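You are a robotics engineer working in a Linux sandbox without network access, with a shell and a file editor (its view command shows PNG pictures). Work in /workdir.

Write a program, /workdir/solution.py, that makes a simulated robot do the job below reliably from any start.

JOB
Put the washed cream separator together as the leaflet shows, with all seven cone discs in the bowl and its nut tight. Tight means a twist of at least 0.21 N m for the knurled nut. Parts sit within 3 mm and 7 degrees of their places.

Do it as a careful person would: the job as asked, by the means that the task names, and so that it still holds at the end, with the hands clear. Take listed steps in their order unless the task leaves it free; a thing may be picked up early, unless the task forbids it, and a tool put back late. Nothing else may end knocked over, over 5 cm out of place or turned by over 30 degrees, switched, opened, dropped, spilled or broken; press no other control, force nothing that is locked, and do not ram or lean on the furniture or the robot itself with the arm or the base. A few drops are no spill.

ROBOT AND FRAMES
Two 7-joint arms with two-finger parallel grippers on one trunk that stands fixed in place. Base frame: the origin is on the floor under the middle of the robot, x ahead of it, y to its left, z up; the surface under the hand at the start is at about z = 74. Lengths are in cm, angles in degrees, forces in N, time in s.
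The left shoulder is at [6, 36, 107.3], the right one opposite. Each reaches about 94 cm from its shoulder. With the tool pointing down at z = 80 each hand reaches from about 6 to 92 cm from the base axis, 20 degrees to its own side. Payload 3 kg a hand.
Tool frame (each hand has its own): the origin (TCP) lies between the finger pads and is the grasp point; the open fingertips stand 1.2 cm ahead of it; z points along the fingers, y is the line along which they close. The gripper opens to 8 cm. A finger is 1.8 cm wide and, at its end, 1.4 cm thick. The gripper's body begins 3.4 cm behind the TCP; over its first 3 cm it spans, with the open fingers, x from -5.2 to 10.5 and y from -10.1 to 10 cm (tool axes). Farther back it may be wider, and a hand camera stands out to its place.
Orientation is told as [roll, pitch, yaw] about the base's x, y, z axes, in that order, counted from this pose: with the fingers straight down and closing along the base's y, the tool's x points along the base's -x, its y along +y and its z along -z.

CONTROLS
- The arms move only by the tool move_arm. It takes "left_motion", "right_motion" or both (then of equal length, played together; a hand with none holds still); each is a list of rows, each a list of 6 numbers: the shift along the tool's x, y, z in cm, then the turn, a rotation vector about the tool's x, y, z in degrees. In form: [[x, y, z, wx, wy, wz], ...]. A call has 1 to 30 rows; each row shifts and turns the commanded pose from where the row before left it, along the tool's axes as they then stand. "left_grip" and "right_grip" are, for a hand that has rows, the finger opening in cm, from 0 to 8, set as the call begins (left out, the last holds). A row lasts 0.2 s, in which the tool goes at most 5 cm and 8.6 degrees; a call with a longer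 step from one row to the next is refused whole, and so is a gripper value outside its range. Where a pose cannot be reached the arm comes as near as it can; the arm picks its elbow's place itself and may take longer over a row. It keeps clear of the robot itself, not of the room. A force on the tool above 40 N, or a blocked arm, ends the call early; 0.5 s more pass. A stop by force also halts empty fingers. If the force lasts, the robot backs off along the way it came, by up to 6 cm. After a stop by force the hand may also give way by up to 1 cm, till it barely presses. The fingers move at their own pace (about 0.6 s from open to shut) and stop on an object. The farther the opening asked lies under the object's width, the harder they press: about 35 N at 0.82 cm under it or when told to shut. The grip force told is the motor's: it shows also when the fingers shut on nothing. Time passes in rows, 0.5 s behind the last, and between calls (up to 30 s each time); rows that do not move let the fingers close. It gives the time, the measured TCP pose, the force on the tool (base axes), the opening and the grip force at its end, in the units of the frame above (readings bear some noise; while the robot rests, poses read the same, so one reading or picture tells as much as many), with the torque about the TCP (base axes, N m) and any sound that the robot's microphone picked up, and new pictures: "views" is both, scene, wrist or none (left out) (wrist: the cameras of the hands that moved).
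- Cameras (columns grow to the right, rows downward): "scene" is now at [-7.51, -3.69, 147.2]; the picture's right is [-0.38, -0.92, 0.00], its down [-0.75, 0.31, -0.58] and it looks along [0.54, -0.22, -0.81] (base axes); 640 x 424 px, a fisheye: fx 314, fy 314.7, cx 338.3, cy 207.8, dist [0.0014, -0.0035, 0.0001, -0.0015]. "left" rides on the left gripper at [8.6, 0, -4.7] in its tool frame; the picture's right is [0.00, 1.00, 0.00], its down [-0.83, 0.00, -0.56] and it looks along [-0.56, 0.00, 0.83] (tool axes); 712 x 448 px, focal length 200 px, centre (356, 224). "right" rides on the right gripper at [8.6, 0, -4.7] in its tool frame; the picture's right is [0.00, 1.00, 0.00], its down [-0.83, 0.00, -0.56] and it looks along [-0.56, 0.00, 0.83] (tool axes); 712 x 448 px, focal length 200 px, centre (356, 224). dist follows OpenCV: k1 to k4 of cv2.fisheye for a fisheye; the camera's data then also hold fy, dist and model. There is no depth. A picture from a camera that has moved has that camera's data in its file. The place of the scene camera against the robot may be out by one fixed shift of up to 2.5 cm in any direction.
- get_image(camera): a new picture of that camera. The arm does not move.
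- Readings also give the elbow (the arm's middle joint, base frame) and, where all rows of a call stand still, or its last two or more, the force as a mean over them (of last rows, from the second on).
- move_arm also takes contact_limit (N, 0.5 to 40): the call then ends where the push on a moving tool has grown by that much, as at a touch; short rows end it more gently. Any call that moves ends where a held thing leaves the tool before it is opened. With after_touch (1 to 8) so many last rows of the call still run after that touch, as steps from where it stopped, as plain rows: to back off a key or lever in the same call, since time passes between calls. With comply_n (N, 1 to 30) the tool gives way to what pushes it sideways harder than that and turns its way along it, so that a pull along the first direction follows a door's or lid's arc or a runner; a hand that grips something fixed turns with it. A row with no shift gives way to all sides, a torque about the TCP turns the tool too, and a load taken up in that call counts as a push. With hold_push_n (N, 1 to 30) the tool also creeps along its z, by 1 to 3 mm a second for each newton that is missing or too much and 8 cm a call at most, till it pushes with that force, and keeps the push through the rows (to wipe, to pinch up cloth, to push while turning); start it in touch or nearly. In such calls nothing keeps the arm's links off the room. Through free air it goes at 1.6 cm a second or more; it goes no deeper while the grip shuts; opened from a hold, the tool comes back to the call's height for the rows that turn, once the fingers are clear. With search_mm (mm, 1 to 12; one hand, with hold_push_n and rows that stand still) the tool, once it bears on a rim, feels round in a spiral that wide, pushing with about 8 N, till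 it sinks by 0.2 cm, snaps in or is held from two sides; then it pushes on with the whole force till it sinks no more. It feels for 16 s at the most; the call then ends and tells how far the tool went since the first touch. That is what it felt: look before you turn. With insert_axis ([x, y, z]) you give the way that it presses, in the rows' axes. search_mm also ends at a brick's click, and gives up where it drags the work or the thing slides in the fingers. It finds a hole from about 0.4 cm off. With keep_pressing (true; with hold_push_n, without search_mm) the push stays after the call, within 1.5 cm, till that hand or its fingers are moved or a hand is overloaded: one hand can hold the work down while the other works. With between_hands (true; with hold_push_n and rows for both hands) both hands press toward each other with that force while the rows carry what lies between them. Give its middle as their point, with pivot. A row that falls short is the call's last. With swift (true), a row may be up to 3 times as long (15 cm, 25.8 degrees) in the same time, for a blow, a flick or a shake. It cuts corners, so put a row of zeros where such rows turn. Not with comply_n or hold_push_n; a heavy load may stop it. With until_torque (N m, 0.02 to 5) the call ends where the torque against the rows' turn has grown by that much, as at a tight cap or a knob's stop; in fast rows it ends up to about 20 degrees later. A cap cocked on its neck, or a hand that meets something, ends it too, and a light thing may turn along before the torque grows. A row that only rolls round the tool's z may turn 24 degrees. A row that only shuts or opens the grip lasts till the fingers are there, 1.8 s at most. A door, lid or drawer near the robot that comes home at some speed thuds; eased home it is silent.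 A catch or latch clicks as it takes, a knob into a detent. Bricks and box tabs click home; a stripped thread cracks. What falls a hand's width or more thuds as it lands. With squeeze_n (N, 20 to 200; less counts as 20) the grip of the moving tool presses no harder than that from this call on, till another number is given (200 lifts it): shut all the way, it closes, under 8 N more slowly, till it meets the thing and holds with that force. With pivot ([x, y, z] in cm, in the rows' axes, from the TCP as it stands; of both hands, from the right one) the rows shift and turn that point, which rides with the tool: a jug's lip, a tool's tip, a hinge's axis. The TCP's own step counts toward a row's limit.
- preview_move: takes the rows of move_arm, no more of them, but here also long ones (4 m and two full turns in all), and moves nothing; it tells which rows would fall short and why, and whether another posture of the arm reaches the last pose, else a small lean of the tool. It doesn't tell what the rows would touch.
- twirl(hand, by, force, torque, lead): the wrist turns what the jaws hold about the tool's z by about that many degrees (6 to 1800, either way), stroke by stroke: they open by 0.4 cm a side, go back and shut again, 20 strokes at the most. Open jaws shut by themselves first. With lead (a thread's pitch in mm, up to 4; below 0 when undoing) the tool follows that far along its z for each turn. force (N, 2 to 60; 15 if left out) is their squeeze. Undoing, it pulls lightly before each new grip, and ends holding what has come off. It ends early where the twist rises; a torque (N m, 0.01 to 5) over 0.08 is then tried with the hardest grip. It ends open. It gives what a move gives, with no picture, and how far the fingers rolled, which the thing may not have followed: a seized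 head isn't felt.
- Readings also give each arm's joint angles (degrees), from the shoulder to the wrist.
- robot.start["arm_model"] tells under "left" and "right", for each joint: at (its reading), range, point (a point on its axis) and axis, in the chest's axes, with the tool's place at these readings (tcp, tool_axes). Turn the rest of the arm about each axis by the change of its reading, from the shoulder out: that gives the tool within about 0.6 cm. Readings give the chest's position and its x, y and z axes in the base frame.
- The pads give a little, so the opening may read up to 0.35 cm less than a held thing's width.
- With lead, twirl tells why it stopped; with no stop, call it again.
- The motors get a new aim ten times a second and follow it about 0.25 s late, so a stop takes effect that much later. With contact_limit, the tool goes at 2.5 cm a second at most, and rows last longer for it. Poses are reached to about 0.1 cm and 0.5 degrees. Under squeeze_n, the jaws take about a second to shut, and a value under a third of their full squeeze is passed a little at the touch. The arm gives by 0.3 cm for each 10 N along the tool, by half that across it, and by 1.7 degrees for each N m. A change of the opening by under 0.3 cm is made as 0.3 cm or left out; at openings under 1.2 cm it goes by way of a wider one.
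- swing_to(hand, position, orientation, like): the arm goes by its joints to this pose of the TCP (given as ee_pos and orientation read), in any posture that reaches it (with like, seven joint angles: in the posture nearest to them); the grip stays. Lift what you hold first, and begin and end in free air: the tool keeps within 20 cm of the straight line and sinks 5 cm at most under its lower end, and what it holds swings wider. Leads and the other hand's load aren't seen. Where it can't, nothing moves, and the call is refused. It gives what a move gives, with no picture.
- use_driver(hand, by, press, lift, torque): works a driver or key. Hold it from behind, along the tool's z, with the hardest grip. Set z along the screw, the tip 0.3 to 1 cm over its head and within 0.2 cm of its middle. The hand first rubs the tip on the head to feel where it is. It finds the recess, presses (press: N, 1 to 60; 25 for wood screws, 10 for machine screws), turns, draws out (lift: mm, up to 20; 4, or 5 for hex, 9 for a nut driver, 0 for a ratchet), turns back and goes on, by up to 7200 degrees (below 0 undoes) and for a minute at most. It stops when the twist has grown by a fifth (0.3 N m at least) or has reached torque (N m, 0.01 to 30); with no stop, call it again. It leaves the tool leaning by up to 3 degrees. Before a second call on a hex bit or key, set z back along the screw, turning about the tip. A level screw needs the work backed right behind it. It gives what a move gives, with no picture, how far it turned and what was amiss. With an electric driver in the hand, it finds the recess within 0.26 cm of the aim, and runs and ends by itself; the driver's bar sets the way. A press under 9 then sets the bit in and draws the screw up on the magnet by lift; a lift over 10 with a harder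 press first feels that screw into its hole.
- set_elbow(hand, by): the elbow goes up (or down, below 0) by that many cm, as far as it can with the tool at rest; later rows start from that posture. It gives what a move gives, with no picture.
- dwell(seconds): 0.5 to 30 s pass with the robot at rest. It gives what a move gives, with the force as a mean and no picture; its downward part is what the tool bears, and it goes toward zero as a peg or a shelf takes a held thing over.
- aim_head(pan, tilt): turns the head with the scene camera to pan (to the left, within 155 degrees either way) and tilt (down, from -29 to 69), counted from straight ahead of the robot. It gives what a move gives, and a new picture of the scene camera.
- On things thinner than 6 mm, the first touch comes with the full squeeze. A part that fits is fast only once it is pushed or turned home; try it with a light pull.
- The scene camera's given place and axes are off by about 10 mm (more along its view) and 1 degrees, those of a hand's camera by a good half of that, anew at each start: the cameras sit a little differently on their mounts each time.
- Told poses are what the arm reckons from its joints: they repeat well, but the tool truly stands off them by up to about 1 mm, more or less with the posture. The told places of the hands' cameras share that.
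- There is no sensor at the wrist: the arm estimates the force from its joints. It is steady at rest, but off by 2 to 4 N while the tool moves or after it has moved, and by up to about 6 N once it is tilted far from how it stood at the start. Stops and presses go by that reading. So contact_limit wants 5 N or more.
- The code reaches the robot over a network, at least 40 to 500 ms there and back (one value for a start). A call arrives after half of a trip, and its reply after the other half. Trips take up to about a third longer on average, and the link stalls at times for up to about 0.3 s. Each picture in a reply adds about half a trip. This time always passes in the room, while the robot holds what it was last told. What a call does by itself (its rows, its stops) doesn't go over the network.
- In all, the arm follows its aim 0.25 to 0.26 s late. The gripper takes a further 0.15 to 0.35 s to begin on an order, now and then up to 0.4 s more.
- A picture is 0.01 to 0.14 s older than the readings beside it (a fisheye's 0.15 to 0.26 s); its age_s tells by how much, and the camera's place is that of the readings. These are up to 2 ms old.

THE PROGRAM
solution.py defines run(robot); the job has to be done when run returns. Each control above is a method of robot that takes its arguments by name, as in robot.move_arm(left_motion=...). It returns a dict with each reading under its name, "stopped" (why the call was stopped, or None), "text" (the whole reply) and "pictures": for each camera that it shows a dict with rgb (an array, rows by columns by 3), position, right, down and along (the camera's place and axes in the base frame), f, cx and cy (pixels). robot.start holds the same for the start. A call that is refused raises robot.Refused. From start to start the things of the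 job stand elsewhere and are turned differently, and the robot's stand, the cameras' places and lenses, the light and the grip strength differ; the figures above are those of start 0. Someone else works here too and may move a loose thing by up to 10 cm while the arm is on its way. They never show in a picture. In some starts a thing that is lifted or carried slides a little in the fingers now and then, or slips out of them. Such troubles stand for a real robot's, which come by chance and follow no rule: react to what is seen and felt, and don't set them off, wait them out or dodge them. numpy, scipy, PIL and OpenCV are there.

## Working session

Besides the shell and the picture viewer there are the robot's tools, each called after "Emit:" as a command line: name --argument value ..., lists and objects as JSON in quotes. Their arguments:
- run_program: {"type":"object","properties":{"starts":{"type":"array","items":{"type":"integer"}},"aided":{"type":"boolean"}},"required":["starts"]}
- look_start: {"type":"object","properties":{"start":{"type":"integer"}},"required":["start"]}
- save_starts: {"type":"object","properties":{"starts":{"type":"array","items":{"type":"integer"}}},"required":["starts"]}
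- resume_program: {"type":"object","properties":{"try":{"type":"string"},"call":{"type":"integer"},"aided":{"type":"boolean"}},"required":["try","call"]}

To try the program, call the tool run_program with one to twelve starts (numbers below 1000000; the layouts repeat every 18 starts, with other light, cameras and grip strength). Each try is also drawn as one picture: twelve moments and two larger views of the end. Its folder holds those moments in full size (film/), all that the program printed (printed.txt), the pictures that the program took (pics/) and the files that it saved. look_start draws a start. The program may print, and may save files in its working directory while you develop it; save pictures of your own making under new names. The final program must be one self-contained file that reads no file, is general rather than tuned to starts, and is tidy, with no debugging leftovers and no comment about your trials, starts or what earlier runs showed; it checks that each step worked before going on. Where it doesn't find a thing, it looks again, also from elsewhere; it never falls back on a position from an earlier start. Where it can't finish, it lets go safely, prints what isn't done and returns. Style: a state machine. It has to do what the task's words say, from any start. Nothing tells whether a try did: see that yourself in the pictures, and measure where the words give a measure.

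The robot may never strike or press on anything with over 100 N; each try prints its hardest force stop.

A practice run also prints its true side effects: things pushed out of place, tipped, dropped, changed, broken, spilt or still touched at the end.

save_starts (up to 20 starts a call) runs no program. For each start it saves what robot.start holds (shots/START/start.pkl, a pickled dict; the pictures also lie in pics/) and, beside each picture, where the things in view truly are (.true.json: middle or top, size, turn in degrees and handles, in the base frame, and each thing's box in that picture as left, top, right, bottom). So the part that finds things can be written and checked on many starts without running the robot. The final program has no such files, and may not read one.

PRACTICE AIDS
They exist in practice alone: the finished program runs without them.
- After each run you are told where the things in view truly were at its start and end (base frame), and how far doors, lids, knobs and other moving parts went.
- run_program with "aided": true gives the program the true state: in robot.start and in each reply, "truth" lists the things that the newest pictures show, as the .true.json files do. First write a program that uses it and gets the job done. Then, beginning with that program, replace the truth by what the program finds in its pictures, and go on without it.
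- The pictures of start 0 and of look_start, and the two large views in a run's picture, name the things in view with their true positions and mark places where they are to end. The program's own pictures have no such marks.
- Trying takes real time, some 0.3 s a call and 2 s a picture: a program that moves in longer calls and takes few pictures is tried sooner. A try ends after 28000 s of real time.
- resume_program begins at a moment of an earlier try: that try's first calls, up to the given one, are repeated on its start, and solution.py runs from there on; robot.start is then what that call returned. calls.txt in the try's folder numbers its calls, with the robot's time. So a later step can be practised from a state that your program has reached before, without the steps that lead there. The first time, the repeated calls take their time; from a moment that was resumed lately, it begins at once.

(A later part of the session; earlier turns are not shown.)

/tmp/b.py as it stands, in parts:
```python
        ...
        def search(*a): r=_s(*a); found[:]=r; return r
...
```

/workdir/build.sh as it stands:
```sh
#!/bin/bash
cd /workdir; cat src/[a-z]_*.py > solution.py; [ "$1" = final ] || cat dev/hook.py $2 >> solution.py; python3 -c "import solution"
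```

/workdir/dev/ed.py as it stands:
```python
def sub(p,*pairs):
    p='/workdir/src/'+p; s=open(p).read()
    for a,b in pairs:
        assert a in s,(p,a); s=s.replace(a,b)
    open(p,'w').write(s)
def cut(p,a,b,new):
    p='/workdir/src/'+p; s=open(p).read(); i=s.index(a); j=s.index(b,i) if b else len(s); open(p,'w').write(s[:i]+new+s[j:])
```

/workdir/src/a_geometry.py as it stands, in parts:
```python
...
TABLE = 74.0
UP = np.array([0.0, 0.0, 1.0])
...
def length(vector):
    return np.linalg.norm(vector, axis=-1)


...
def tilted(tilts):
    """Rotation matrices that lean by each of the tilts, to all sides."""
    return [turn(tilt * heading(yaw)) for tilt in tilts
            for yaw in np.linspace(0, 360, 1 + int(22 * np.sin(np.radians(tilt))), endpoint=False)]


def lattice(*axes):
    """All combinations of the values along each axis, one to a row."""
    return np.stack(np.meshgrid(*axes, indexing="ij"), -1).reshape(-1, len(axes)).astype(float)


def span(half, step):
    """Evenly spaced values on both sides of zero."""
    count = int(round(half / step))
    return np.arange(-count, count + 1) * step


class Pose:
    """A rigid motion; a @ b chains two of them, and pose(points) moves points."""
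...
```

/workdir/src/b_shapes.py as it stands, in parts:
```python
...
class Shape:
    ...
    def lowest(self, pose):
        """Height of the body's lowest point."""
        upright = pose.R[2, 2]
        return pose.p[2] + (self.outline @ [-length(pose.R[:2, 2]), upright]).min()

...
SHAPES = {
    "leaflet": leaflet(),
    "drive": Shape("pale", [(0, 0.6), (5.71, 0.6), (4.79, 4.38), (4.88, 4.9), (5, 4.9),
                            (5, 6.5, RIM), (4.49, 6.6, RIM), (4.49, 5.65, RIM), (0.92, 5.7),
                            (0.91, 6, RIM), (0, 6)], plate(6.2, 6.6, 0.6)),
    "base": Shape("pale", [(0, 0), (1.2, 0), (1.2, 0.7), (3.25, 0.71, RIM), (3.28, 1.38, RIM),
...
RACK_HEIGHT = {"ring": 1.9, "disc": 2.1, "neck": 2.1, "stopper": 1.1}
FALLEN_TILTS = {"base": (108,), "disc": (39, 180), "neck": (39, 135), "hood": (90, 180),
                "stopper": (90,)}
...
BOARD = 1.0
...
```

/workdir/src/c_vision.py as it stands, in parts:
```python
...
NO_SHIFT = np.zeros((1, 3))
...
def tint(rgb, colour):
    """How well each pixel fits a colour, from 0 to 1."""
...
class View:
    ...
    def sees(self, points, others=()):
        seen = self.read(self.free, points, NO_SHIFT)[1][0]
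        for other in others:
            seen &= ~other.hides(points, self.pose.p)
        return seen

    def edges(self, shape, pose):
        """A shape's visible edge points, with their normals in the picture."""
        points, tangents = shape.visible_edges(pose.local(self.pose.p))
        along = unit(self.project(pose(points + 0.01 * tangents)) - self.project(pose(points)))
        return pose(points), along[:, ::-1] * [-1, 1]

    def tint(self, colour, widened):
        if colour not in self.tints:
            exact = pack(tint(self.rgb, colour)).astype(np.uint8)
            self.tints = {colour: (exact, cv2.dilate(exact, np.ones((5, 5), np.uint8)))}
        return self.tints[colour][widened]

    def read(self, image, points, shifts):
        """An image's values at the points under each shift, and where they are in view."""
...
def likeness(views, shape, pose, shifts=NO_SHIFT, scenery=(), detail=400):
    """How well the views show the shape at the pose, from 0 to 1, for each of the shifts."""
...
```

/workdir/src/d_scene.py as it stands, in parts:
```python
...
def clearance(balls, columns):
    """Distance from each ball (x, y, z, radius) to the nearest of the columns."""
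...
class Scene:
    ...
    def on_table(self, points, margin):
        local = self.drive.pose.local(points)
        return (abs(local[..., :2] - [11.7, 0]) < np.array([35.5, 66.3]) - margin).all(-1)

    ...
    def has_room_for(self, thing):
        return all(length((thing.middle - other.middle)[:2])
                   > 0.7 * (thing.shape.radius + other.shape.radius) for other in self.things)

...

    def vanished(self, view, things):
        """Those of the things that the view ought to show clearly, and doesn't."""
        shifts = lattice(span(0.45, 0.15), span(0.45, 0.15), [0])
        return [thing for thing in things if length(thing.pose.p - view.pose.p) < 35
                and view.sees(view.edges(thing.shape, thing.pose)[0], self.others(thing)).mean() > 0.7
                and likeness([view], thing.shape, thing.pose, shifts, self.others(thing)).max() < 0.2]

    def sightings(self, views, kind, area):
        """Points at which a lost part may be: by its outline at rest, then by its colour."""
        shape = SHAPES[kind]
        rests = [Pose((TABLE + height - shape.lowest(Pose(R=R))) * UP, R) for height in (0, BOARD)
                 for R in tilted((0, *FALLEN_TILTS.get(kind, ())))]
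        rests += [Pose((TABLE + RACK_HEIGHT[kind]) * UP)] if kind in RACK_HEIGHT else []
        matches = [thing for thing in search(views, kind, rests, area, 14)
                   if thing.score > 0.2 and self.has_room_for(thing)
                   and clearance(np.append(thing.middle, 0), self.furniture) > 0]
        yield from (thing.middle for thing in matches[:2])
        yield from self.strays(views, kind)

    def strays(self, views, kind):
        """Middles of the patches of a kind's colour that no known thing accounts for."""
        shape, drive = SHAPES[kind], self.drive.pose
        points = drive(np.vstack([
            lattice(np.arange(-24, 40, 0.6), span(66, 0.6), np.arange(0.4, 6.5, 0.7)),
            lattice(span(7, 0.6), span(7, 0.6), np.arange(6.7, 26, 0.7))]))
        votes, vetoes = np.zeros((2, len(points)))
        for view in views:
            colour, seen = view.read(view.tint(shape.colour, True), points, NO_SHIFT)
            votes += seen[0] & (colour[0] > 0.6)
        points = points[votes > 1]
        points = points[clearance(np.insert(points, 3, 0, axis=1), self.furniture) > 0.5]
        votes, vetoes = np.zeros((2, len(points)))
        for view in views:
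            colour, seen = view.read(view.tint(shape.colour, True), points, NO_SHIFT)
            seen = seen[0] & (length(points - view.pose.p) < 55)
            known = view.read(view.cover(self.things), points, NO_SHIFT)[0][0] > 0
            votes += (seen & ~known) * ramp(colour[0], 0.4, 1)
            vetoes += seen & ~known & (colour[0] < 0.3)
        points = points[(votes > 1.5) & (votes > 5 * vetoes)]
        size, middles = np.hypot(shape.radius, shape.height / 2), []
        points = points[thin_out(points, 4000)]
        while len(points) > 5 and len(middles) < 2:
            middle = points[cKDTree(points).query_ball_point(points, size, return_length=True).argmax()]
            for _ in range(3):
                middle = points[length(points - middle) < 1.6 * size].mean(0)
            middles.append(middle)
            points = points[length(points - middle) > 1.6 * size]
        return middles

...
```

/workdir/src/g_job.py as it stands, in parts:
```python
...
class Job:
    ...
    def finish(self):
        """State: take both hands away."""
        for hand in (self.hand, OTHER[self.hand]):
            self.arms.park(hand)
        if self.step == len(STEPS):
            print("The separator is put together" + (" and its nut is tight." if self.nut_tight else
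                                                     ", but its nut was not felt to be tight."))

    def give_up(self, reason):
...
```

```bash
cd /workdir && cat src/e_plan.py src/f_arms.py; cat dev/hook.py dev/ed.py; df -h /workdir | tail -1; du -sh runs
```

```text
# ---------------------------------------------------------------------------- planning

UPPER_ARM, FOREARM, HAND_LENGTH, WRIST_OFFSET = 32.66, 39.28, 20.7, 8.8
ROLL_MIDDLE = {"left": -45.0, "right": 45.0}
ROLL_RANGE = 164.0
PALM_DEPTH = 3.4
AWKWARD = 17.0
PITCHES = [0] + [way * pitch for pitch in (8, 16, 23, 29, 34, 39, 45, 52, 58, 64, 70)
                 for way in (-1, 1)]

# Balls (x, y, z, radius) that cover the hand, in the tool's frame.
FINGER_BALLS = np.vstack([lattice([-0.6, 0.6], [0.3, 1.05], [0.9], [0.33]),
                          lattice([-0.45, 0.45], [0.45, 1.2], [0.2, -0.5], [0.5]),
                          [[0, 1.6, -1.6, 0.95], [0, 2.2, -2.6, 1.0]]])
BODY_BALLS = np.vstack([lattice([-0.9, 0.9], span(8.8, 1.76), [-4.7], [1.4]),
                        lattice([0], span(7, 3.5), [-7.5], [3.3]),
                        [[-3.8, 0, -5, 1.7], [5, 0, -7.5, 2], [8.8, 0, -6, 2.8],
                         [0, 0, -13, 5], [0, 0, -20, 5.5]]])

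# How a part is held: the point between the pads (radius, height), how far ahead of the TCP
# it lies, the lowest height of the fingertips, and the openings before, during and after.
Grip = namedtuple("Grip", "style radius height depth floor before width after")
GRIPS = {
    "base": [Grip("across", 0, 7.4, 0, 0, 5, 1.56, 3.5)],
    "ring": [Grip("inside", 0, 0.25, 0.95, -1, 1.3, 2.07, 1.75),
             Grip("wall", 2.75, 0.25, 0.95, -1, 1.8, 0.32, 1.5)],
    "disc": [Grip("across", 0, 0.2, 0.5, -1, 6.5, 5.34, 6.6)],
    "neck": [Grip("across", 0, 0.2, 0.5, -1, 6.5, 5.34, 6.6)],
    "hood": [Grip("across", 0, 5.55, 0.6, 4.95, 6, 3.37, 5.5)],
    "nut": [Grip("across", 0, 0.7, 0.7, 0.2, 4.2, 2.62, 4.2)],
    "milk": [Grip("channel", 8.0, 3.0, 0, 0, 3.6, 1.8, 3.2),
             Grip("wall", 4.85, 5.2, 0.3, 4.2, 1.9, 0.32, 1.5)],
    "cream": [Grip("channel", 7.2, 2.6, 0, 0, 3.6, 1.8, 3.2),
              Grip("wall", 4.83, 3.9, 0.4, 3.3, 1.4, 0.32, 1.3)],
    "chamber": [Grip("wall", 4.84, 2.8, 0.1, 1.6, 1.9, 0.32, 1.3)],
    "float": [Grip("across", 0, 1.0, 0.75, 0.5, 6.4, 4.87, 5.4)],
    "vat": [Grip("wall", 6.75, 5.4, 0, 4.1, 2.4, 0.32, 1.8)],
    "stopper": [Grip("across", 0, 6.8, 0.2, 0, 4, 1.65, 3.2)],
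}
Plan = namedtuple("Plan", "cost hand grip hold pick place goal")


def shoulder(hand):
    return np.array([6, 36 * SIDE[hand], 107.3])


def attitude(yaw, tilt=(0, 0, 0)):
    """The tool's axes for a yaw and a lean (a level rotation vector)."""
    return turn(tilt) @ spin(yaw) @ FINGERS_DOWN


def posture(hand, p, R):
    """Stretch, wrist bend, wrist roll and covering balls of an arm with its elbow up."""
    back = -R[:, :, 2]
    flange = p + HAND_LENGTH * back
    wrist = flange + WRIST_OFFSET * unit(shoulder(hand) - flange)
    for _ in range(4):
        home = shoulder(hand) - wrist
        stretch = length(home)
        cosine = (FOREARM ** 2 + stretch ** 2 - UPPER_ARM ** 2) / (2 * FOREARM * stretch)
        rise = np.arcsin(home[:, 2] / stretch) + np.arccos(np.clip(cosine, -1, 1)) + 0.211
        forearm = heading(bearing(home)) * np.cos(rise)[:, None] + np.sin(rise)[:, None] * UP
        hinge = unit(np.cross(back, forearm))
        inward = np.cross(hinge, back)
        wrist = flange + WRIST_OFFSET * inward
    bend = np.degrees(np.arccos((back * forearm).sum(1))) * np.sign((inward * home)[:, :2].sum(1))
    roll = np.degrees(np.arctan2((R[:, :, 0] * hinge).sum(1), (R[:, :, 0] * inward).sum(1)))
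    roll = ROLL_MIDDLE[hand] + wrap(roll - ROLL_MIDDLE[hand])
    centres = np.stack([wrist, wrist + 7 * hinge, wrist - 7 * hinge, wrist + 9 * forearm,
                        wrist + 18 * forearm], 1)
    return stretch, bend, roll, np.insert(centres, 3, 5.8, axis=2)


def carried(balls, p, R):
    """Balls of the tool's frame in the base frame, for each of the tool's poses."""
    centres = balls[:, :3] @ np.swapaxes(R, 1, 2) + p[:, None]
    return np.insert(centres, 3, balls[:, 3], axis=2)


def finger_balls(opening):
    one = FINGER_BALLS + [0, opening / 2, 0, 0]
    return np.vstack([one, one * [1, -1, 1, 1]])


def pose_costs(hand, p, R, opening, columns, rise=0.0):
    """How awkward each of the tool's poses is; infinite where it can't be taken."""
    costs = 4 * ramp(-SIDE[hand] * p[:, 1], 8, 30)
    for lift in (rise, 0):
        stretch, bend, roll, arm = posture(hand, p + lift * UP, R)
        spare = ROLL_RANGE - abs(roll - ROLL_MIDDLE[hand])
        costs += (4 * ramp(stretch, 64, 71) ** 2 + 8 * ramp(stretch, 70.8, 71.6)
                  + 4 * ramp(bend, 35, 12) ** 2 + 8 * ramp(bend, 12, 4)
                  + 4 * ramp(spare, 55, 12) ** 2 + (roll / 200) ** 2)
        costs[(stretch > 71.6) | (bend < 4) | (spare < 12) | (R[:, 2, 2] > -0.3)] = np.inf
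    ok = np.isfinite(costs)
    body = np.hstack([carried(BODY_BALLS, p[ok], R[ok]), arm[ok]])
    room = np.minimum(clearance(body, columns), body[..., 2] - body[..., 3] - TABLE).min(1)
    gap = clearance(carried(finger_balls(opening), p[ok], R[ok]), columns).min(1)
    costs[ok] += np.where((room < 0.3) | (gap < 0.05), np.inf,
                          8 * ramp(room, 2, 0.3) ** 2 + 8 * ramp(gap, 0.7, 0) ** 2)
    return costs


def touches(balls, p, R, things):
    """For each of the tool's poses, whether the balls that it carries touch any of the things."""
    columns = [row for thing in things for row in columns_of(thing)]
    return clearance(carried(balls, p, R), columns).min(1) < 0


def hold_of(grip, pitch, flip):
    """The tool's pose in the frame of the part that it holds."""
    R = attitude(flip + (90 if grip.style == "wall" else 180)) @ turn([0, pitch, 0])
    p = np.array([grip.radius, 0, grip.height]) - grip.depth * R[:, 2]
    too_low = max(0, grip.floor - lowest_tip(Pose(p, R), 0)) if abs(pitch) < 75 else 0
    return Pose(p + too_low * UP, R)


def lowest_tip(tool, opening):
    return tool(lattice([-0.9, 0.9], np.array([-1, 1]) * (opening / 2 + 1.35), [1.2]))[:, 2].min()


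def round_about(pose, hold, yaws):
    """The tool's poses for a hold at several yaws round a part."""
    turned = pose.R @ spin(yaws)
    return pose.p + turned @ hold.p, turned @ hold.R


def release_pose(kind, goal, hold):
    """Where a part is let go: at its goal, or above it where the palm would meet the post."""
    if kind in THREADED and goal.p[2] > TABLE + 6:
        return goal.shifted(max(0, POST_TOP + 0.3 - PALM_DEPTH - (goal @ hold).p[2]) * UP)
    return goal


def cheapest_first(plans):
    return sorted(plans, key=lambda plan: plan.cost)


class Planner:
    """The ways in which one thing of a scene can be moved."""

    def __init__(self, scene, thing, grips=None):
        self.scene, self.thing, self.kind = scene, thing, thing.kind
        self.grips = grips or GRIPS[thing.kind]
        self.around = scene.columns([other for other in scene.loose if other is not thing])
        self.everything = scene.columns(scene.others(thing))
        self.stack = [other for other in scene.stack if other is not thing]

    def costs(self, hand, pose, hold, yaws, opening):
        """How awkward a hold is at each of the yaws round the thing at a pose."""
        p, R = round_about(pose, hold, yaws)
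        fingers = finger_balls(opening)
        if self.scene.on_stack(pose):
            barred = touches(np.vstack([BODY_BALLS, fingers]), p, R, self.stack)
            return np.where(barred, np.inf, pose_costs(hand, p, R, opening, self.around, 10))
        barred = (carried(fingers, p, R) @ [0, 0, 1, -1]).min(1) < TABLE - 0.75
        return np.where(barred, np.inf, pose_costs(hand, p, R, opening, self.everything, 10))

    def transfers(self, goal, pitches=PITCHES):
        """Ways to take the thing and set it down at a goal."""
        kind, start, plans = self.kind, self.thing.pose, []
        second_best = 1.5 * AWKWARD if kind in SPOUT_YAW and self.scene.on_stack(goal) else 3
        for pitch, hand, (rank, grip) in itertools.product(pitches, HANDS, enumerate(self.grips)):
            yaws = np.zeros(1) if grip.style == "channel" else np.arange(0, 360, 7.5)
            if kind in SPOUT_YAW and grip.style == "wall":
                yaws = yaws[abs(wrap(yaws)) > 35]
            slant = abs(wrap(pitch, 180))
            price = (slant / 11) ** 2 + slant / 8 + rank * second_best
            if len(plans) > 3 and price > cheapest_first(plans)[3].cost:
                continue
            for flip in (0, 180) if grip.style == "wall" else (0,):
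                hold = hold_of(grip, pitch, flip)
                end = release_pose(kind, goal, hold)
                placing = self.costs(hand, end, hold, yaws, grip.after)
                if kind == "base" and self.scene.on_stack(goal):
                    placing = (placing + np.roll(placing, 6) + np.roll(placing, -6)) / 3
                costs = price + self.costs(hand, start, hold, yaws, grip.before)[:, None] + placing
                if kind in SPOUT_YAW:
                    costs[~np.eye(len(yaws), dtype=bool)] = np.inf
                i, j = np.unravel_index(costs.argmin(), costs.shape)
                if np.isfinite(costs[i, j]):
                    first, last = Pose(R=spin(yaws[i])) @ hold, Pose(R=spin(yaws[j])) @ hold
                    plans.append(Plan(costs[i, j], hand, grip, first, start @ first, end @ last,
                                      goal))
        return cheapest_first(plans)

    def cost_at_step(self, step, pose):
        """How awkward it will be to bring the thing from a pose to its seat at a later step."""
        future = Planner(self.scene.at_step(step, self.thing), Thing(self.kind, pose))
        return min((plan.cost for plan in future.transfers(self.scene.seat(step))), default=np.inf)

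    def stands(self):
        """Where the thing can be put by: the stopper in its holder, the others on the table."""
        return [self.scene.holder] if self.kind == "stopper" else self.free_poses(margin=1.5)

    def free_poses(self, margin):
        """Poses in which the thing would be clear of everything, the handiest first."""
        scene, radius = self.scene, self.thing.shape.radius
        spots = scene.drive.pose(lattice(np.arange(-18, 19, 2), span(50, 2), [0]))
        spots = spots[scene.on_table(spots, radius + 2.5 + margin)]
        room = clearance(np.insert(spots, 3, radius, axis=1), self.everything)
        reach = np.min([length(spots - shoulder(hand)) for hand in HANDS], 0)
        merit = (np.minimum(room, 7) - 0.12 * length(spots - self.thing.pose.p)
                 - 6 * ramp(reach, 70, 85))
        merit[room < margin] = -np.inf
        while np.isfinite(merit.max()):
            spot = spots[merit.argmax()]
            merit[length(spots - spot) < 7] = -np.inf
            for yaw in range(0, 360, 45) if self.kind in SPOUT_YAW else (0,):
                pose = Pose(spot, spin(yaw))
                footprint = balls_of(Thing(self.kind, pose)) * [1, 1, 0, 1] + [0, 0, TABLE, 0]
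                if clearance(footprint, self.everything).min() > 1:
                    yield pose

    def detours(self, step):
        """Ways to move the thing to a free spot from which it is easy to take at its step."""
        plans = []
        for pose in self.stands():
            ways = self.transfers(pose)[:3]
            later = self.cost_at_step(step, pose) if ways else np.inf
            plans += [plan._replace(cost=plan.cost + later) for plan in ways if later < AWKWARD]
            if len(plans) >= 12:
                break
        return cheapest_first(plans)

    def turnovers(self):
        """Ways to set an upturned thing on its edge, from where it tips back onto its foot."""
        for tilt in range(25, int(self.thing.pose.tilt) - 40, 18):
            for pose in itertools.islice(self.free_poses(margin=4), 2):
                goals = [Pose(pose.p, turn(tilt * heading(yaw))) for yaw in range(0, 360, 60)]
                lift = (TABLE - self.thing.shape.lowest(goals[0])) * UP
                yield from cheapest_first(
                    plan for goal in goals
                    for plan in self.transfers(goal.shifted(lift), range(-180, 180, 10)))[:3]

    def set_downs(self, plan, hold):
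        """Ways to put the thing, which is in the hand, down on a free spot."""
        yaws = np.zeros(1) if self.kind in SPOUT_YAW else np.arange(0, 360, 7.5)
        for pose in self.stands():
            costs = self.costs(plan.hand, pose, hold, yaws, plan.grip.after)
            if costs.min() < AWKWARD / 2:
                place = pose @ Pose(R=spin(yaws[costs.argmin()])) @ hold
                yield plan._replace(place=place, goal=pose)

    def presses(self):
        """Hands and poses that put the shut fingertips on the thing, where it stands highest."""
        pose, shape = self.thing.pose, self.thing.shape
        if self.kind == "stopper":
            sides = [(pose(shape.height * UP), unit(shoulder(hand) - pose.p)) for hand in HANDS]
        else:
            yaws = bearing(pose.R[2]) + span(30 if pose.tilt > 4 else 150, 30)
            sides = [(pose(2.75 * heading(yaw) + 0.4 * UP), pose.R @ heading(yaw)) for yaw in yaws]
        options, ways = lattice(range(0, 360, 15), [0, 12, 24, 36]), []
        for hand, (point, outward) in itertools.product(HANDS, sides):
            R = attitude(options[:, 0], options[:, 1:] * unit(np.cross(UP, outward)))
            p = point - 1.2 * R[:, :, 2]
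            costs = pose_costs(hand, p, R, 0, self.around, 10) + (options[:, 1] / 8) ** 2
            costs[touches(BODY_BALLS, p - UP, R, self.stack)
                  | touches(finger_balls(0), p + UP, R, self.stack)] = np.inf
            ways.append((costs.min(), hand, Pose(p[costs.argmin()], R[costs.argmin()])))
        return [way[1:] for way in sorted(ways, key=lambda way: way[0]) if np.isfinite(way[0])]


def balls_of(thing):
    """Small balls round the foot and the top of a thing."""
    shape = thing.shape
    points = [shape.circle(r, z, 1.5)[:, :3] for r in (shape.radius / 2, shape.radius)
              for z in (0, shape.height)]
    if thing.kind in SPOUT_YAW:
        points.append(lattice([6, 7.5, 9, 10.4], [-0.9, 0.9], [1.3]))
    return np.insert(thing.pose(np.vstack(points)), 3, 0.1, axis=1)


def viewpoints(scene, hand, target, distances, yaws):
    """Poses of the tool from which its camera looks at a target, the easiest first."""
    outward = unit(np.cross(target - shoulder(hand), UP))
    yaws, leans, distances = lattice(yaws, [0, 10, 20, 30, 42], distances).T
    R = attitude(yaws, np.outer(leans, outward))
    p = target - (R @ LENS(np.outer(distances, UP))[..., None])[..., 0]
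    costs = (pose_costs(hand, p - 2 * UP, R, 8, scene.columns(scene.things), rise=4)
             + (leans / 10) ** 2 + abs(yaws - yaws.mean()) / 60 + distances / 4)
    return [Pose(p[i], R[i]) for i in np.argsort(costs)[:4] if np.isfinite(costs[i])]


# ---------------------------------------------------------------------------- the arms

STILL = [0.0] * 6
# Tours of the cameras over the table: the near and the far line, and a shift to the left.
TOURS = ((44, 62, 0), (52, 58, -10), (38, 55, 6))


def yaw_of(tool):
    return Pose(R=tool.R @ FINGERS_DOWN).yaw


def between(start, end, yaw_change=0.0, step=4.0):
    """Poses that lead from one pose to another: straight, turning about the vertical."""
    (yaw0, tilt0), (yaw1, tilt1) = ((yaw_of(pose), lean(-pose.R[:, 2])) for pose in (start, end))
    yaw = yaw_change + wrap(yaw1 - yaw0 - yaw_change)
    count = int(max(length(end.p - start.p) / step, (abs(yaw) + length(tilt1 - tilt0)) / 8)) + 1
    return [Pose(start.p + share * (end.p - start.p),
                 attitude(yaw0 + share * yaw, tilt0 + share * (tilt1 - tilt0)))
            for share in np.arange(1, count + 1) / count]


def rows_of(poses):
    steps = [a.inverse() @ b for a, b in zip(poses, poses[1:])]
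    return [[*map(float, step.p), *map(float, turn_vector(step.R))] for step in steps]


class Arms:
    """The robot's controls, in terms of poses in the base frame."""

    def __init__(self, robot, scene):
        self.robot, self.scene, self.reading = robot, scene, robot.start
        self.mounts = {hand: Offset([0.8] * 3 + [0.5] * 3) for hand in HANDS}

    def tool(self, hand):
        angles = Rotation.from_euler("xyz", self.reading[hand + "_orientation"], degrees=True)
        return Pose(self.reading[hand + "_ee_pos"], angles.as_matrix() @ FINGERS_DOWN)

    def opening(self, hand):
        return self.reading[hand + "_gripper_width"]

    def view(self, hand, reply=None):
        reply = reply or self.robot.get_image(camera=hand)
        return View(reply["pictures"][hand], self.mounts[hand], self.opening(hand))

    def send(self, hand, rows, grip=None, **options):
        """Play rows on one hand; tells why they were stopped, if they were."""
        if grip is not None:
            options[hand + "_grip"] = float(grip)
        for first in range(0, len(rows), 30):
            options[hand + "_motion"] = rows[first:first + 30]
            self.reading = self.robot.move_arm(**options)
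            if self.reading["stopped"]:
                break
        return self.reading["stopped"]

    def follow(self, hand, path, **options):
        return self.send(hand, rows_of([self.tool(hand)] + path), **options)

    def go(self, hand, pose, step=4.0, **options):
        return self.follow(hand, between(self.tool(hand), pose, step=step), **options)

    def rise(self, hand, height, **options):
        return self.go(hand, self.tool(hand).shifted(height * UP), step=2.0, **options)

    def feel(self, hand, pose, force=7.0, step=0.5):
        """Go to a pose until something is touched; tells how far from it the tool ended."""
        self.go(hand, pose, step, contact_limit=force)
        return length(self.tool(hand).p - pose.p)

    def fingers(self, hand, opening, **options):
        self.send(hand, [STILL], opening, **options)
        return self.opening(hand)

    def twirl(self, hand, **options):
        """Turn what is between the fingers; tells whether the torque was reached."""
        self.reading = self.robot.twirl(hand=hand, **options)
        return "torque asked" in (self.reading["stopped"] or "")

    def try_twist(self, hand, torque, grip):
        """Grip and turn clockwise up to a torque; gives the twist that the open fingers shed."""
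        gripped = abs(self.fingers(hand, 0, squeeze_n=200) - grip.width) < 0.4
        self.send(hand, [[0, 0, 0, 0, 0, 1.2]] * 30, until_torque=torque)
        twist = self.reading[hand + "_wrist_torque"][2]
        self.fingers(hand, grip.after)
        return gripped * abs(twist - self.reading[hand + "_wrist_torque"][2])

    def yaw_change(self, hand, start, end):
        """About how far to turn between two poses so that the wrist keeps within its range."""
        ends = np.array([start.p, end.p])
        roll = posture(hand, ends, np.array([start.R, end.R]))[2]
        if length(start.p - self.tool(hand).p) < 0.01:
            roll[0] = SIDE[hand] * self.reading[hand + "_joint angles"][6]
        return np.diff(roll + bearing(ends - shoulder(hand)))[0]

    def turn_to(self, hand, pose):
        tool = self.tool(hand)
        self.follow(hand, between(tool, pose, self.yaw_change(hand, tool, pose)))

    def route(self, hand, start, end, load=None):
        """A path that rises only as far as the hand and its load need to clear everything."""
        yaw_change = self.yaw_change(hand, start, end)
        balls = [BODY_BALLS, finger_balls(self.opening(hand))]
        if load:
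            balls.append(balls_of(Thing(load.kind, start.inverse() @ load.pose)))
        else:
            balls += [finger_balls(2), finger_balls(8)]
        columns = self.scene.columns(self.scene.others(load))
        columns = [row for row in columns if row[-1] < WALL_TOP]
        for height in min(start.p[2], end.p[2]) + np.arange(40):
            above = [pose.at_height(max(height, pose.p[2])) for pose in (start, end)]
            dense = above[:1] + between(*above, yaw_change, step=1.5)
            p, R = np.array([pose.p for pose in dense]), np.array([pose.R for pose in dense])
            swept = np.hstack([carried(np.vstack(balls), p, R), posture(hand, p, R)[3]])
            over_table = (swept[..., 2] - swept[..., 3]).min() - TABLE
            if min(clearance(swept, columns).min(), over_table) > 1.3 or height > 116:
                break
        step = 3.0 if load else 4.5
        return (between(start, above[0], step=2.5) + between(*above, yaw_change, step)
                + above[1:] + between(above[1], end, step=2.5))

    def reaches(self, hand, path):
        """Whether the robot itself expects to follow a path."""
        rows = rows_of([self.tool(hand)] + [path[i] for i in thin_out(path, 30)])
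        try:
            reply = self.robot.preview_move(**{hand + "_motion": rows})
        except self.robot.Refused:
            return False
        return "every row is in reach" in reply["text"]

    def travel(self, hand, pose, load=None, grip=None):
        """Go to a pose by a clear route; tells whether the tool got there."""
        stopped = self.follow(hand, self.route(hand, self.tool(hand), pose, load), grip=grip)
        return not stopped and self.tool(hand).is_near(pose, 1.5, 4)

    def park(self, hand):
        """Take a hand out of the other's way, keeping it off the wall."""
        y = np.clip(self.scene.drive.pose.p[1] + 48, 32, 46) if hand == "left" else -46
        rest = Pose([32, y, 108], attitude(0))
        if length(self.tool(hand).p - rest.p) > 3:
            self.travel(hand, rest)

    def look_at(self, hand, target, distances, yaw):
        """A view of a target from about a yaw, as a list of one or, if out of reach, none."""
        self.park(OTHER[hand])
        for pose in viewpoints(self.scene, hand, target, distances, yaw + span(30, 15)):
            if self.reaches(hand, self.route(hand, self.tool(hand), pose)):
                self.travel(hand, pose, grip=8)
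                return [self.view(hand)]
        return []

    def look_round(self, target, distances):
        """Views of a target from three sides."""
        views = []
        for hand in sorted(HANDS, key=lambda hand: length(target - shoulder(hand))):
            for yaw in np.array([75, 0, -75, -150]) * SIDE[hand] + bearing(target - shoulder(hand)):
                if len(views) < 3:
                    views += self.look_at(hand, target, distances, yaw)
        return views

    def look_over_table(self, near, far, shift):
        """Views of the whole table."""
        if self.scene.drive:
            for hand in sorted(HANDS, key=lambda hand: -self.tool(hand).p[0]):
                self.park(hand)
        return [view for x, pitch, y in ((near, 20, 28), (near, 20, 4), (far, 3, 4), (far, 3, 28))
                for view in self.look_with_both(x, (y + shift, y + shift - 50), pitch, 108)]

    def look_with_both(self, x, ys, pitch, height):
        """Views from both cameras, side by side high over the table."""
        R, rows = attitude(0, [0, pitch, 0]), {}
        for hand, y in zip(HANDS, ys):
            tool = self.tool(hand)
            rows[hand] = rows_of([tool] + between(tool, Pose([x, y, height] - R @ LENS.p, R)))
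        count = max(map(len, rows.values())) + 1
        self.reading = self.robot.move_arm(views="wrist", **{
            hand + "_motion": (rows[hand] + [STILL] * count)[:count] for hand in HANDS})
        return [self.view(hand, self.reading) for hand in HANDS]




# ---- development only: log and record
import pickle, time, traceback
np.set_printoptions(precision=2,suppress=True,linewidth=220)
KN={'bowl base':'base','rubber ring':'ring','cone disc':'disc','necked disc':'neck','bowl hood':'hood','milk spout':'milk','cream spout':'cream','float chamber':'chamber','float':'float','milk vat':'vat','vat stopper':'stopper','knurled nut':'nut'}
LOG=[]; REC=[]; DEV={}
def log(*a):
    LOG.append(' '.join(f'{x:.2f}' if isinstance(x,(float,np.floating)) else str(x) for x in a))
    if DEV.get('echo'): print(LOG[-1])
def strip(r):
    r=dict(r); r['pictures']={k:{a:(cv2.imencode('.png',np.asarray(b),[cv2.IMWRITE_PNG_COMPRESSION,1])[1] if a=='rgb' and False else b) for a,b in p.items() if a!='rgb'} for k,p in (r.get('pictures') or {}).items()}; return r
class Recorder:
    def __init__(s,r): s.r=r; s.start=r.start; s.Refused=r.Refused; REC.append(('start',{},strip(r.start)))
    def __getattr__(s,name):
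        def f(**k):
            try: r=getattr(s.r,name)(**k)
            except s.Refused as e: REC.append((name,k,str(e))); log('  REFUSED',name,e); raise
            REC.append((name,k,strip(r)))
            if r.get('pictures'): DEV['truth']=r.get('truth',[])
            h=k.get('hand') or ('left' if 'left_motion' in k else 'right')
            if name=='preview_move':
                if 'every row' not in r['text']: log('  preview',r['text'][:200].replace('\n',' '))
            elif name!='get_image':
                DEV['t']=r['t']; extra={a:b for a,b in r.items() if not a.startswith(('left','right','chest','head','stop')) and a not in('t','text','pictures','truth')}
                if r['stopped'] or extra: log('  #%d'%(len(REC)-1),name,np.array(r[h+'_ee_pos']),'w',r[h+'_gripper_width'],str(r['stopped']).replace('the force on the tool changed by as much as was asked','TOUCH').split('; the c')[0][-110:],extra or '')
            return r
        return f
def _err(t):
    best=None
    for x in DEV.get('truth',[]):
        if KN.get(x['name'])==t.kind:
            c=t.pose([2.5*(t.kind in SPOUT_YAW),0,t.shape.height/2]); e=c-x['centre']
            if best is None or length(e)<length(best[0]): best=(e,x['tilt'])
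    return f'err {best[0]} truetilt {best[1]}' if best else ''
def _fit(name):
    f=globals()[name]
    def g(views,thing,*a,**k):
        t=f(views,thing,*a,**k)
        if DEV.get('state')!='survey':
            R=a[0].R if name=='refit_held' else np.eye(3)
            log('  #%d'%(len(REC)-1),name,t.kind,'score',t.score,'d',(t.middle-thing.middle)@R,'rot',(turn_vector(t.pose.R@thing.pose.R.T)@R).round(1),_err(t))
            if 'fit' in DEV: DEV['fit'](name,views,thing,t)
        return t
    globals()[name]=g
for _n in ('refit','refit_held','refit_seated'): _fit(_n)
_fa=fit_anyhow
def fit_anyhow(views,kind,middle,scenery):
    t=_fa(views,kind,middle,scenery); log('  #%d'%(len(REC)-1),'anyhow',kind,len(views),'at',middle,'->',t.middle,'tilt %.0f'%t.pose.tilt,'score',t.score,_err(t)); return t
_tw=Arms.try_twist
def _tw2(s,*a):
    x=_tw(s,*a); log('  twist',x,[(r[a[0]+'_wrist_torque'][2],r[a[0]+'_orientation'][2]) for n,k,r in REC[-4:]]); return x
Arms.try_twist=_tw2
def _state(name):
    f=getattr(Job,name)
    def g(s,*a):
        DEV['state']=name; DEV['job']=s; r=f(s,*a); nxt=getattr(r,'__name__',r)
        if name=='survey' and nxt=='choose': log('survey drive',s.scene.drive.pose.p,s.scene.drive.pose.yaw,*[m.value for m in s.arms.mounts.values()])
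        elif name=='choose' and nxt=='approach':
            p=s.plan; ts=lambda t:'%.0f/%.0f'%(Pose(R=t.R@FINGERS_DOWN).yaw,Pose(R=t.R@FINGERS_DOWN).tilt)
            log('STEP',s.step,s.part.kind,'try',len(s.tried),'#%d'%len(REC),'t',round(DEV['t']),'real',round(time.time()-DEV['t0']),p.hand,p.grip.style,s.part.pose.p,ts(p.pick),ts(p.place),'cost',p.cost,'' if s.scene.on_stack(p.goal) else f'ASIDE {p.goal.p}')
        elif name=='lower' and nxt=='release': log('  foot',s.foot()-s.plan.goal.p[2],'xy',((s.tool@s.hold.inverse()).p-s.goal().p)[:2])
        elif (name,nxt) not in(('approach','grasp'),('grasp','carry'),('carry','lower'),('release','check'),('check','accept'),('check','tighten'),('tighten','accept'),('choose','finish'),('release','choose'),('inspect','choose')): log('  !!',name,'->',nxt,'#%d'%len(REC),'w',s.arms.opening(s.hand))
        return r
    g.__name__=name; setattr(Job,name,g)
for _n in 'survey choose approach grasp carry lower release check tighten lost find judge press put_down inspect'.split(): _state(_n)
def run(robot):
    t=DEV['t0']=time.time(); c=time.process_time()
    try: Job(Recorder(robot)).run()
    except Exception: print(traceback.format_exc()[-900:])
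    finally:
        open('log.txt','w').write('\n'.join(LOG)+'\n'); pickle.dump(REC,open('rec.pkl','wb'))
        import resource; print('MB',resource.getrusage(0).ru_maxrss//1000,'real',round(time.time()-t),'cpu',round(time.process_time()-c),[l.strip()[3:] for l in LOG if '!!' in l])
def sub(p,*pairs):
    p='/workdir/src/'+p; s=open(p).read()
    for a,b in pairs:
        assert a in s,(p,a); s=s.replace(a,b)
    open(p,'w').write(s)
def cut(p,a,b,new):
    p='/workdir/src/'+p; s=open(p).read(); i=s.index(a); j=s.index(b,i) if b else len(s); open(p,'w').write(s[:i]+new+s[j:])
/dev/vda        252G  3.6G   78G   5% /
2.0G	runs
```

```bash
cd /workdir && cat > /tmp/e.py <<'EOF'
exec(open('/workdir/dev/ed.py').read())
cut('d_scene.py','''    def vanished(self''','''    def strays(self''','''    def vanished(self, view, things):
        """Those of the things that the view ought to show clearly, and doesn't."""
        shifts, gone = lattice(span(0.45, 0.15), span(0.45, 0.15), [0]), []
        for thing in things:
            shape, pose, others = thing.shape, thing.pose, self.others(thing)
            if (length(pose.p - view.pose.p) < 35
                    and view.sees(view.edges(shape, pose)[0], others).mean() > 0.7
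                    and likeness([view], shape, pose, shifts, others).max() < 0.2):
                gone.append(thing)
        return gone

    def sightings(self, views, kind, area):
        """Points at which a lost part may be: by its outline at rest, then by its colour."""
        shape, middles = SHAPES[kind], []
        rests = [Pose((TABLE + height - shape.lowest(Pose(R=R))) * UP, R) for height in (0, BOARD)
                 for R in tilted((0, *FALLEN_TILTS.get(kind, ())))]
        rests += [Pose((TABLE + RACK_HEIGHT[kind]) * UP)] if kind in RACK_HEIGHT else []
        for thing in search(views, kind, rests, area, 14):
            if (thing.score > 0.2 and self.has_room_for(thing) and self.on_table(thing.middle, 1)
                    and clearance(np.append(thing.middle, 0), self.furniture) > 0
                    and all(length(thing.middle - middle) > 3 for middle in middles)):
                middles.append(thing.middle)
        yield from middles[:2]
        yield from self.strays(views, kind)

''')
sub('d_scene.py',('''            middle = points[cKDTree(points).query_ball_point(points, size, return_length=True).argmax()]
''','''            neighbours = cKDTree(points).query_ball_point(points, size, return_length=True)
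            middle = points[neighbours.argmax()]
'''),('''        votes, vetoes = np.zeros((2, len(points)))
        for view in views:
            colour, seen = view.read(view.tint(shape.colour, True), points, NO_SHIFT)
            votes += seen[0] & (colour[0] > 0.6)
''','''        votes = np.zeros(len(points))
        for view in views:
            colour, seen = view.read(view.tint(shape.colour, True), points, NO_SHIFT)
            votes += seen[0] & (colour[0] > 0.6)
'''))
sub('g_job.py',('''            print("The separator is put together" + (" and its nut is tight." if self.nut_tight else
                                                     ", but its nut was not felt to be tight."))
''','''            nut = "and its nut is tight" if self.nut_tight else "but its nut was not felt tight"
            print(f"The separator is put together, {nut}.")
'''))
EOF
python3 /tmp/e.py && ./build.sh && awk 'length>100{print FILENAME": "FNR}' src/*.py; python3 -m pyflakes --version; cat dev/x_drop.py; cat dev/odd.py
```

```text
# experiment: drop parts on purpose shortly after the lift
DROP=[k for k,_ in STEPS if k!='disc']+['disc']*3; RNG=np.random.default_rng(int(time.time()*1000)%10**6); _last=[None]
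_travel=Arms.travel
def _t(A,hand,pose,load=None,grip=None):
    J=DEV['job']
    if load and DEV['state']=='carry' and load.kind in DROP and J.scene.on_stack(J.plan.goal) and _last[0]!=(J.step,len(STEPS)) and (load.kind!='disc' or J.step in(2,4,7)):
        DROP.remove(load.kind); _last[0]=(J.step,len(STEPS)); A.follow(hand,A.route(hand,A.tool(hand),pose,load)[:RNG.integers(4,7)])
        ins=J.plan.grip.style=='inside'; A.fingers(hand,0.5 if ins else min(8,J.plan.grip.width+1.5)); A.fingers(hand,2.6 if ins else 0); log('  DROP',load.kind,A.tool(hand).p); return False
    return _travel(A,hand,pose,load,grip)
Arms.travel=_t
def _run(J):
    state=J.survey; res=[]
    while state:
        try: state=state()
        except GiveUp as e:
            log('  GIVEUP',e); res.append(str(e))
            if J.holding: J.give_up(e)
            if J.step>=len(STEPS): break
            k=STEPS[J.step][0]; K=[s[0] for s in STEPS]; J.tried=[]; state=J.choose
            if k=='disc': i=K.index('neck'); STEPS[i]=('neck',STEPS[i][1]-.4); del STEPS[i-1]
            elif J.step<K.index('milk'): del STEPS[J.step:K.index('milk')]
            elif k=='float': del STEPS[J.step]
            else: break
            if len(res)>5: break
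    print(res); LOG[:]=[l.replace('!!','>>') for l in LOG]
Job.run=_run
# print only the unusual lines of the logs
import sys,re,glob,numpy as np
for f in sorted(sum((glob.glob(f'/workdir/runs/{a}/log.txt') for a in sys.argv[1:]),[])):
    print('==',f.split('/')[-2]); step=None; touches=0
    def out(l):
        global step
        if step: print(re.sub(r' t \d+ real \d+','',step)); step=None
        if l: print(l)
    for l in open(f):
        l=re.sub(r' +',' ',l.rstrip()).replace('stopped in row','row').replace('move_arm ','').replace('[ ','[').replace(' ]',']')[:170]
        V=[np.array(x.split(),float) for x in re.findall(r'\[([-\d. ]+)\]',l)]
        if l.startswith('STEP'):
            step=l; touches=0; kind=l.split()[2]
            if 'try 1' not in l or 'ASIDE' in l or float(re.search(r'cost ([\d.]+)',l)[1])>12: out('')
        elif 'refit' in l:
            s=float(re.search(r'score ([\d.]+)',l)[1])
            if s<.38 or abs(V[0]).max()>.3 or abs(V[1]).max()>3 or (len(V)>2 and abs(V[2]).max()>.25): out(l)
        elif 'TOUCH' in l:
            touches+=1
            if 5>touches>2: out(l)
        elif 'twirl' in l:
            if 'None' not in l: print(l.replace('the twist at the wrist rose to the torque asked for','TIGHT'))
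        elif 'foot' in l:
            if kind not in('ring','disc','neck','nut') and abs(float(l.split()[1]))>.22: out(l)
        elif not l.startswith(('survey',' preview')): out(l)
python3.13: No module named pyflakes
```

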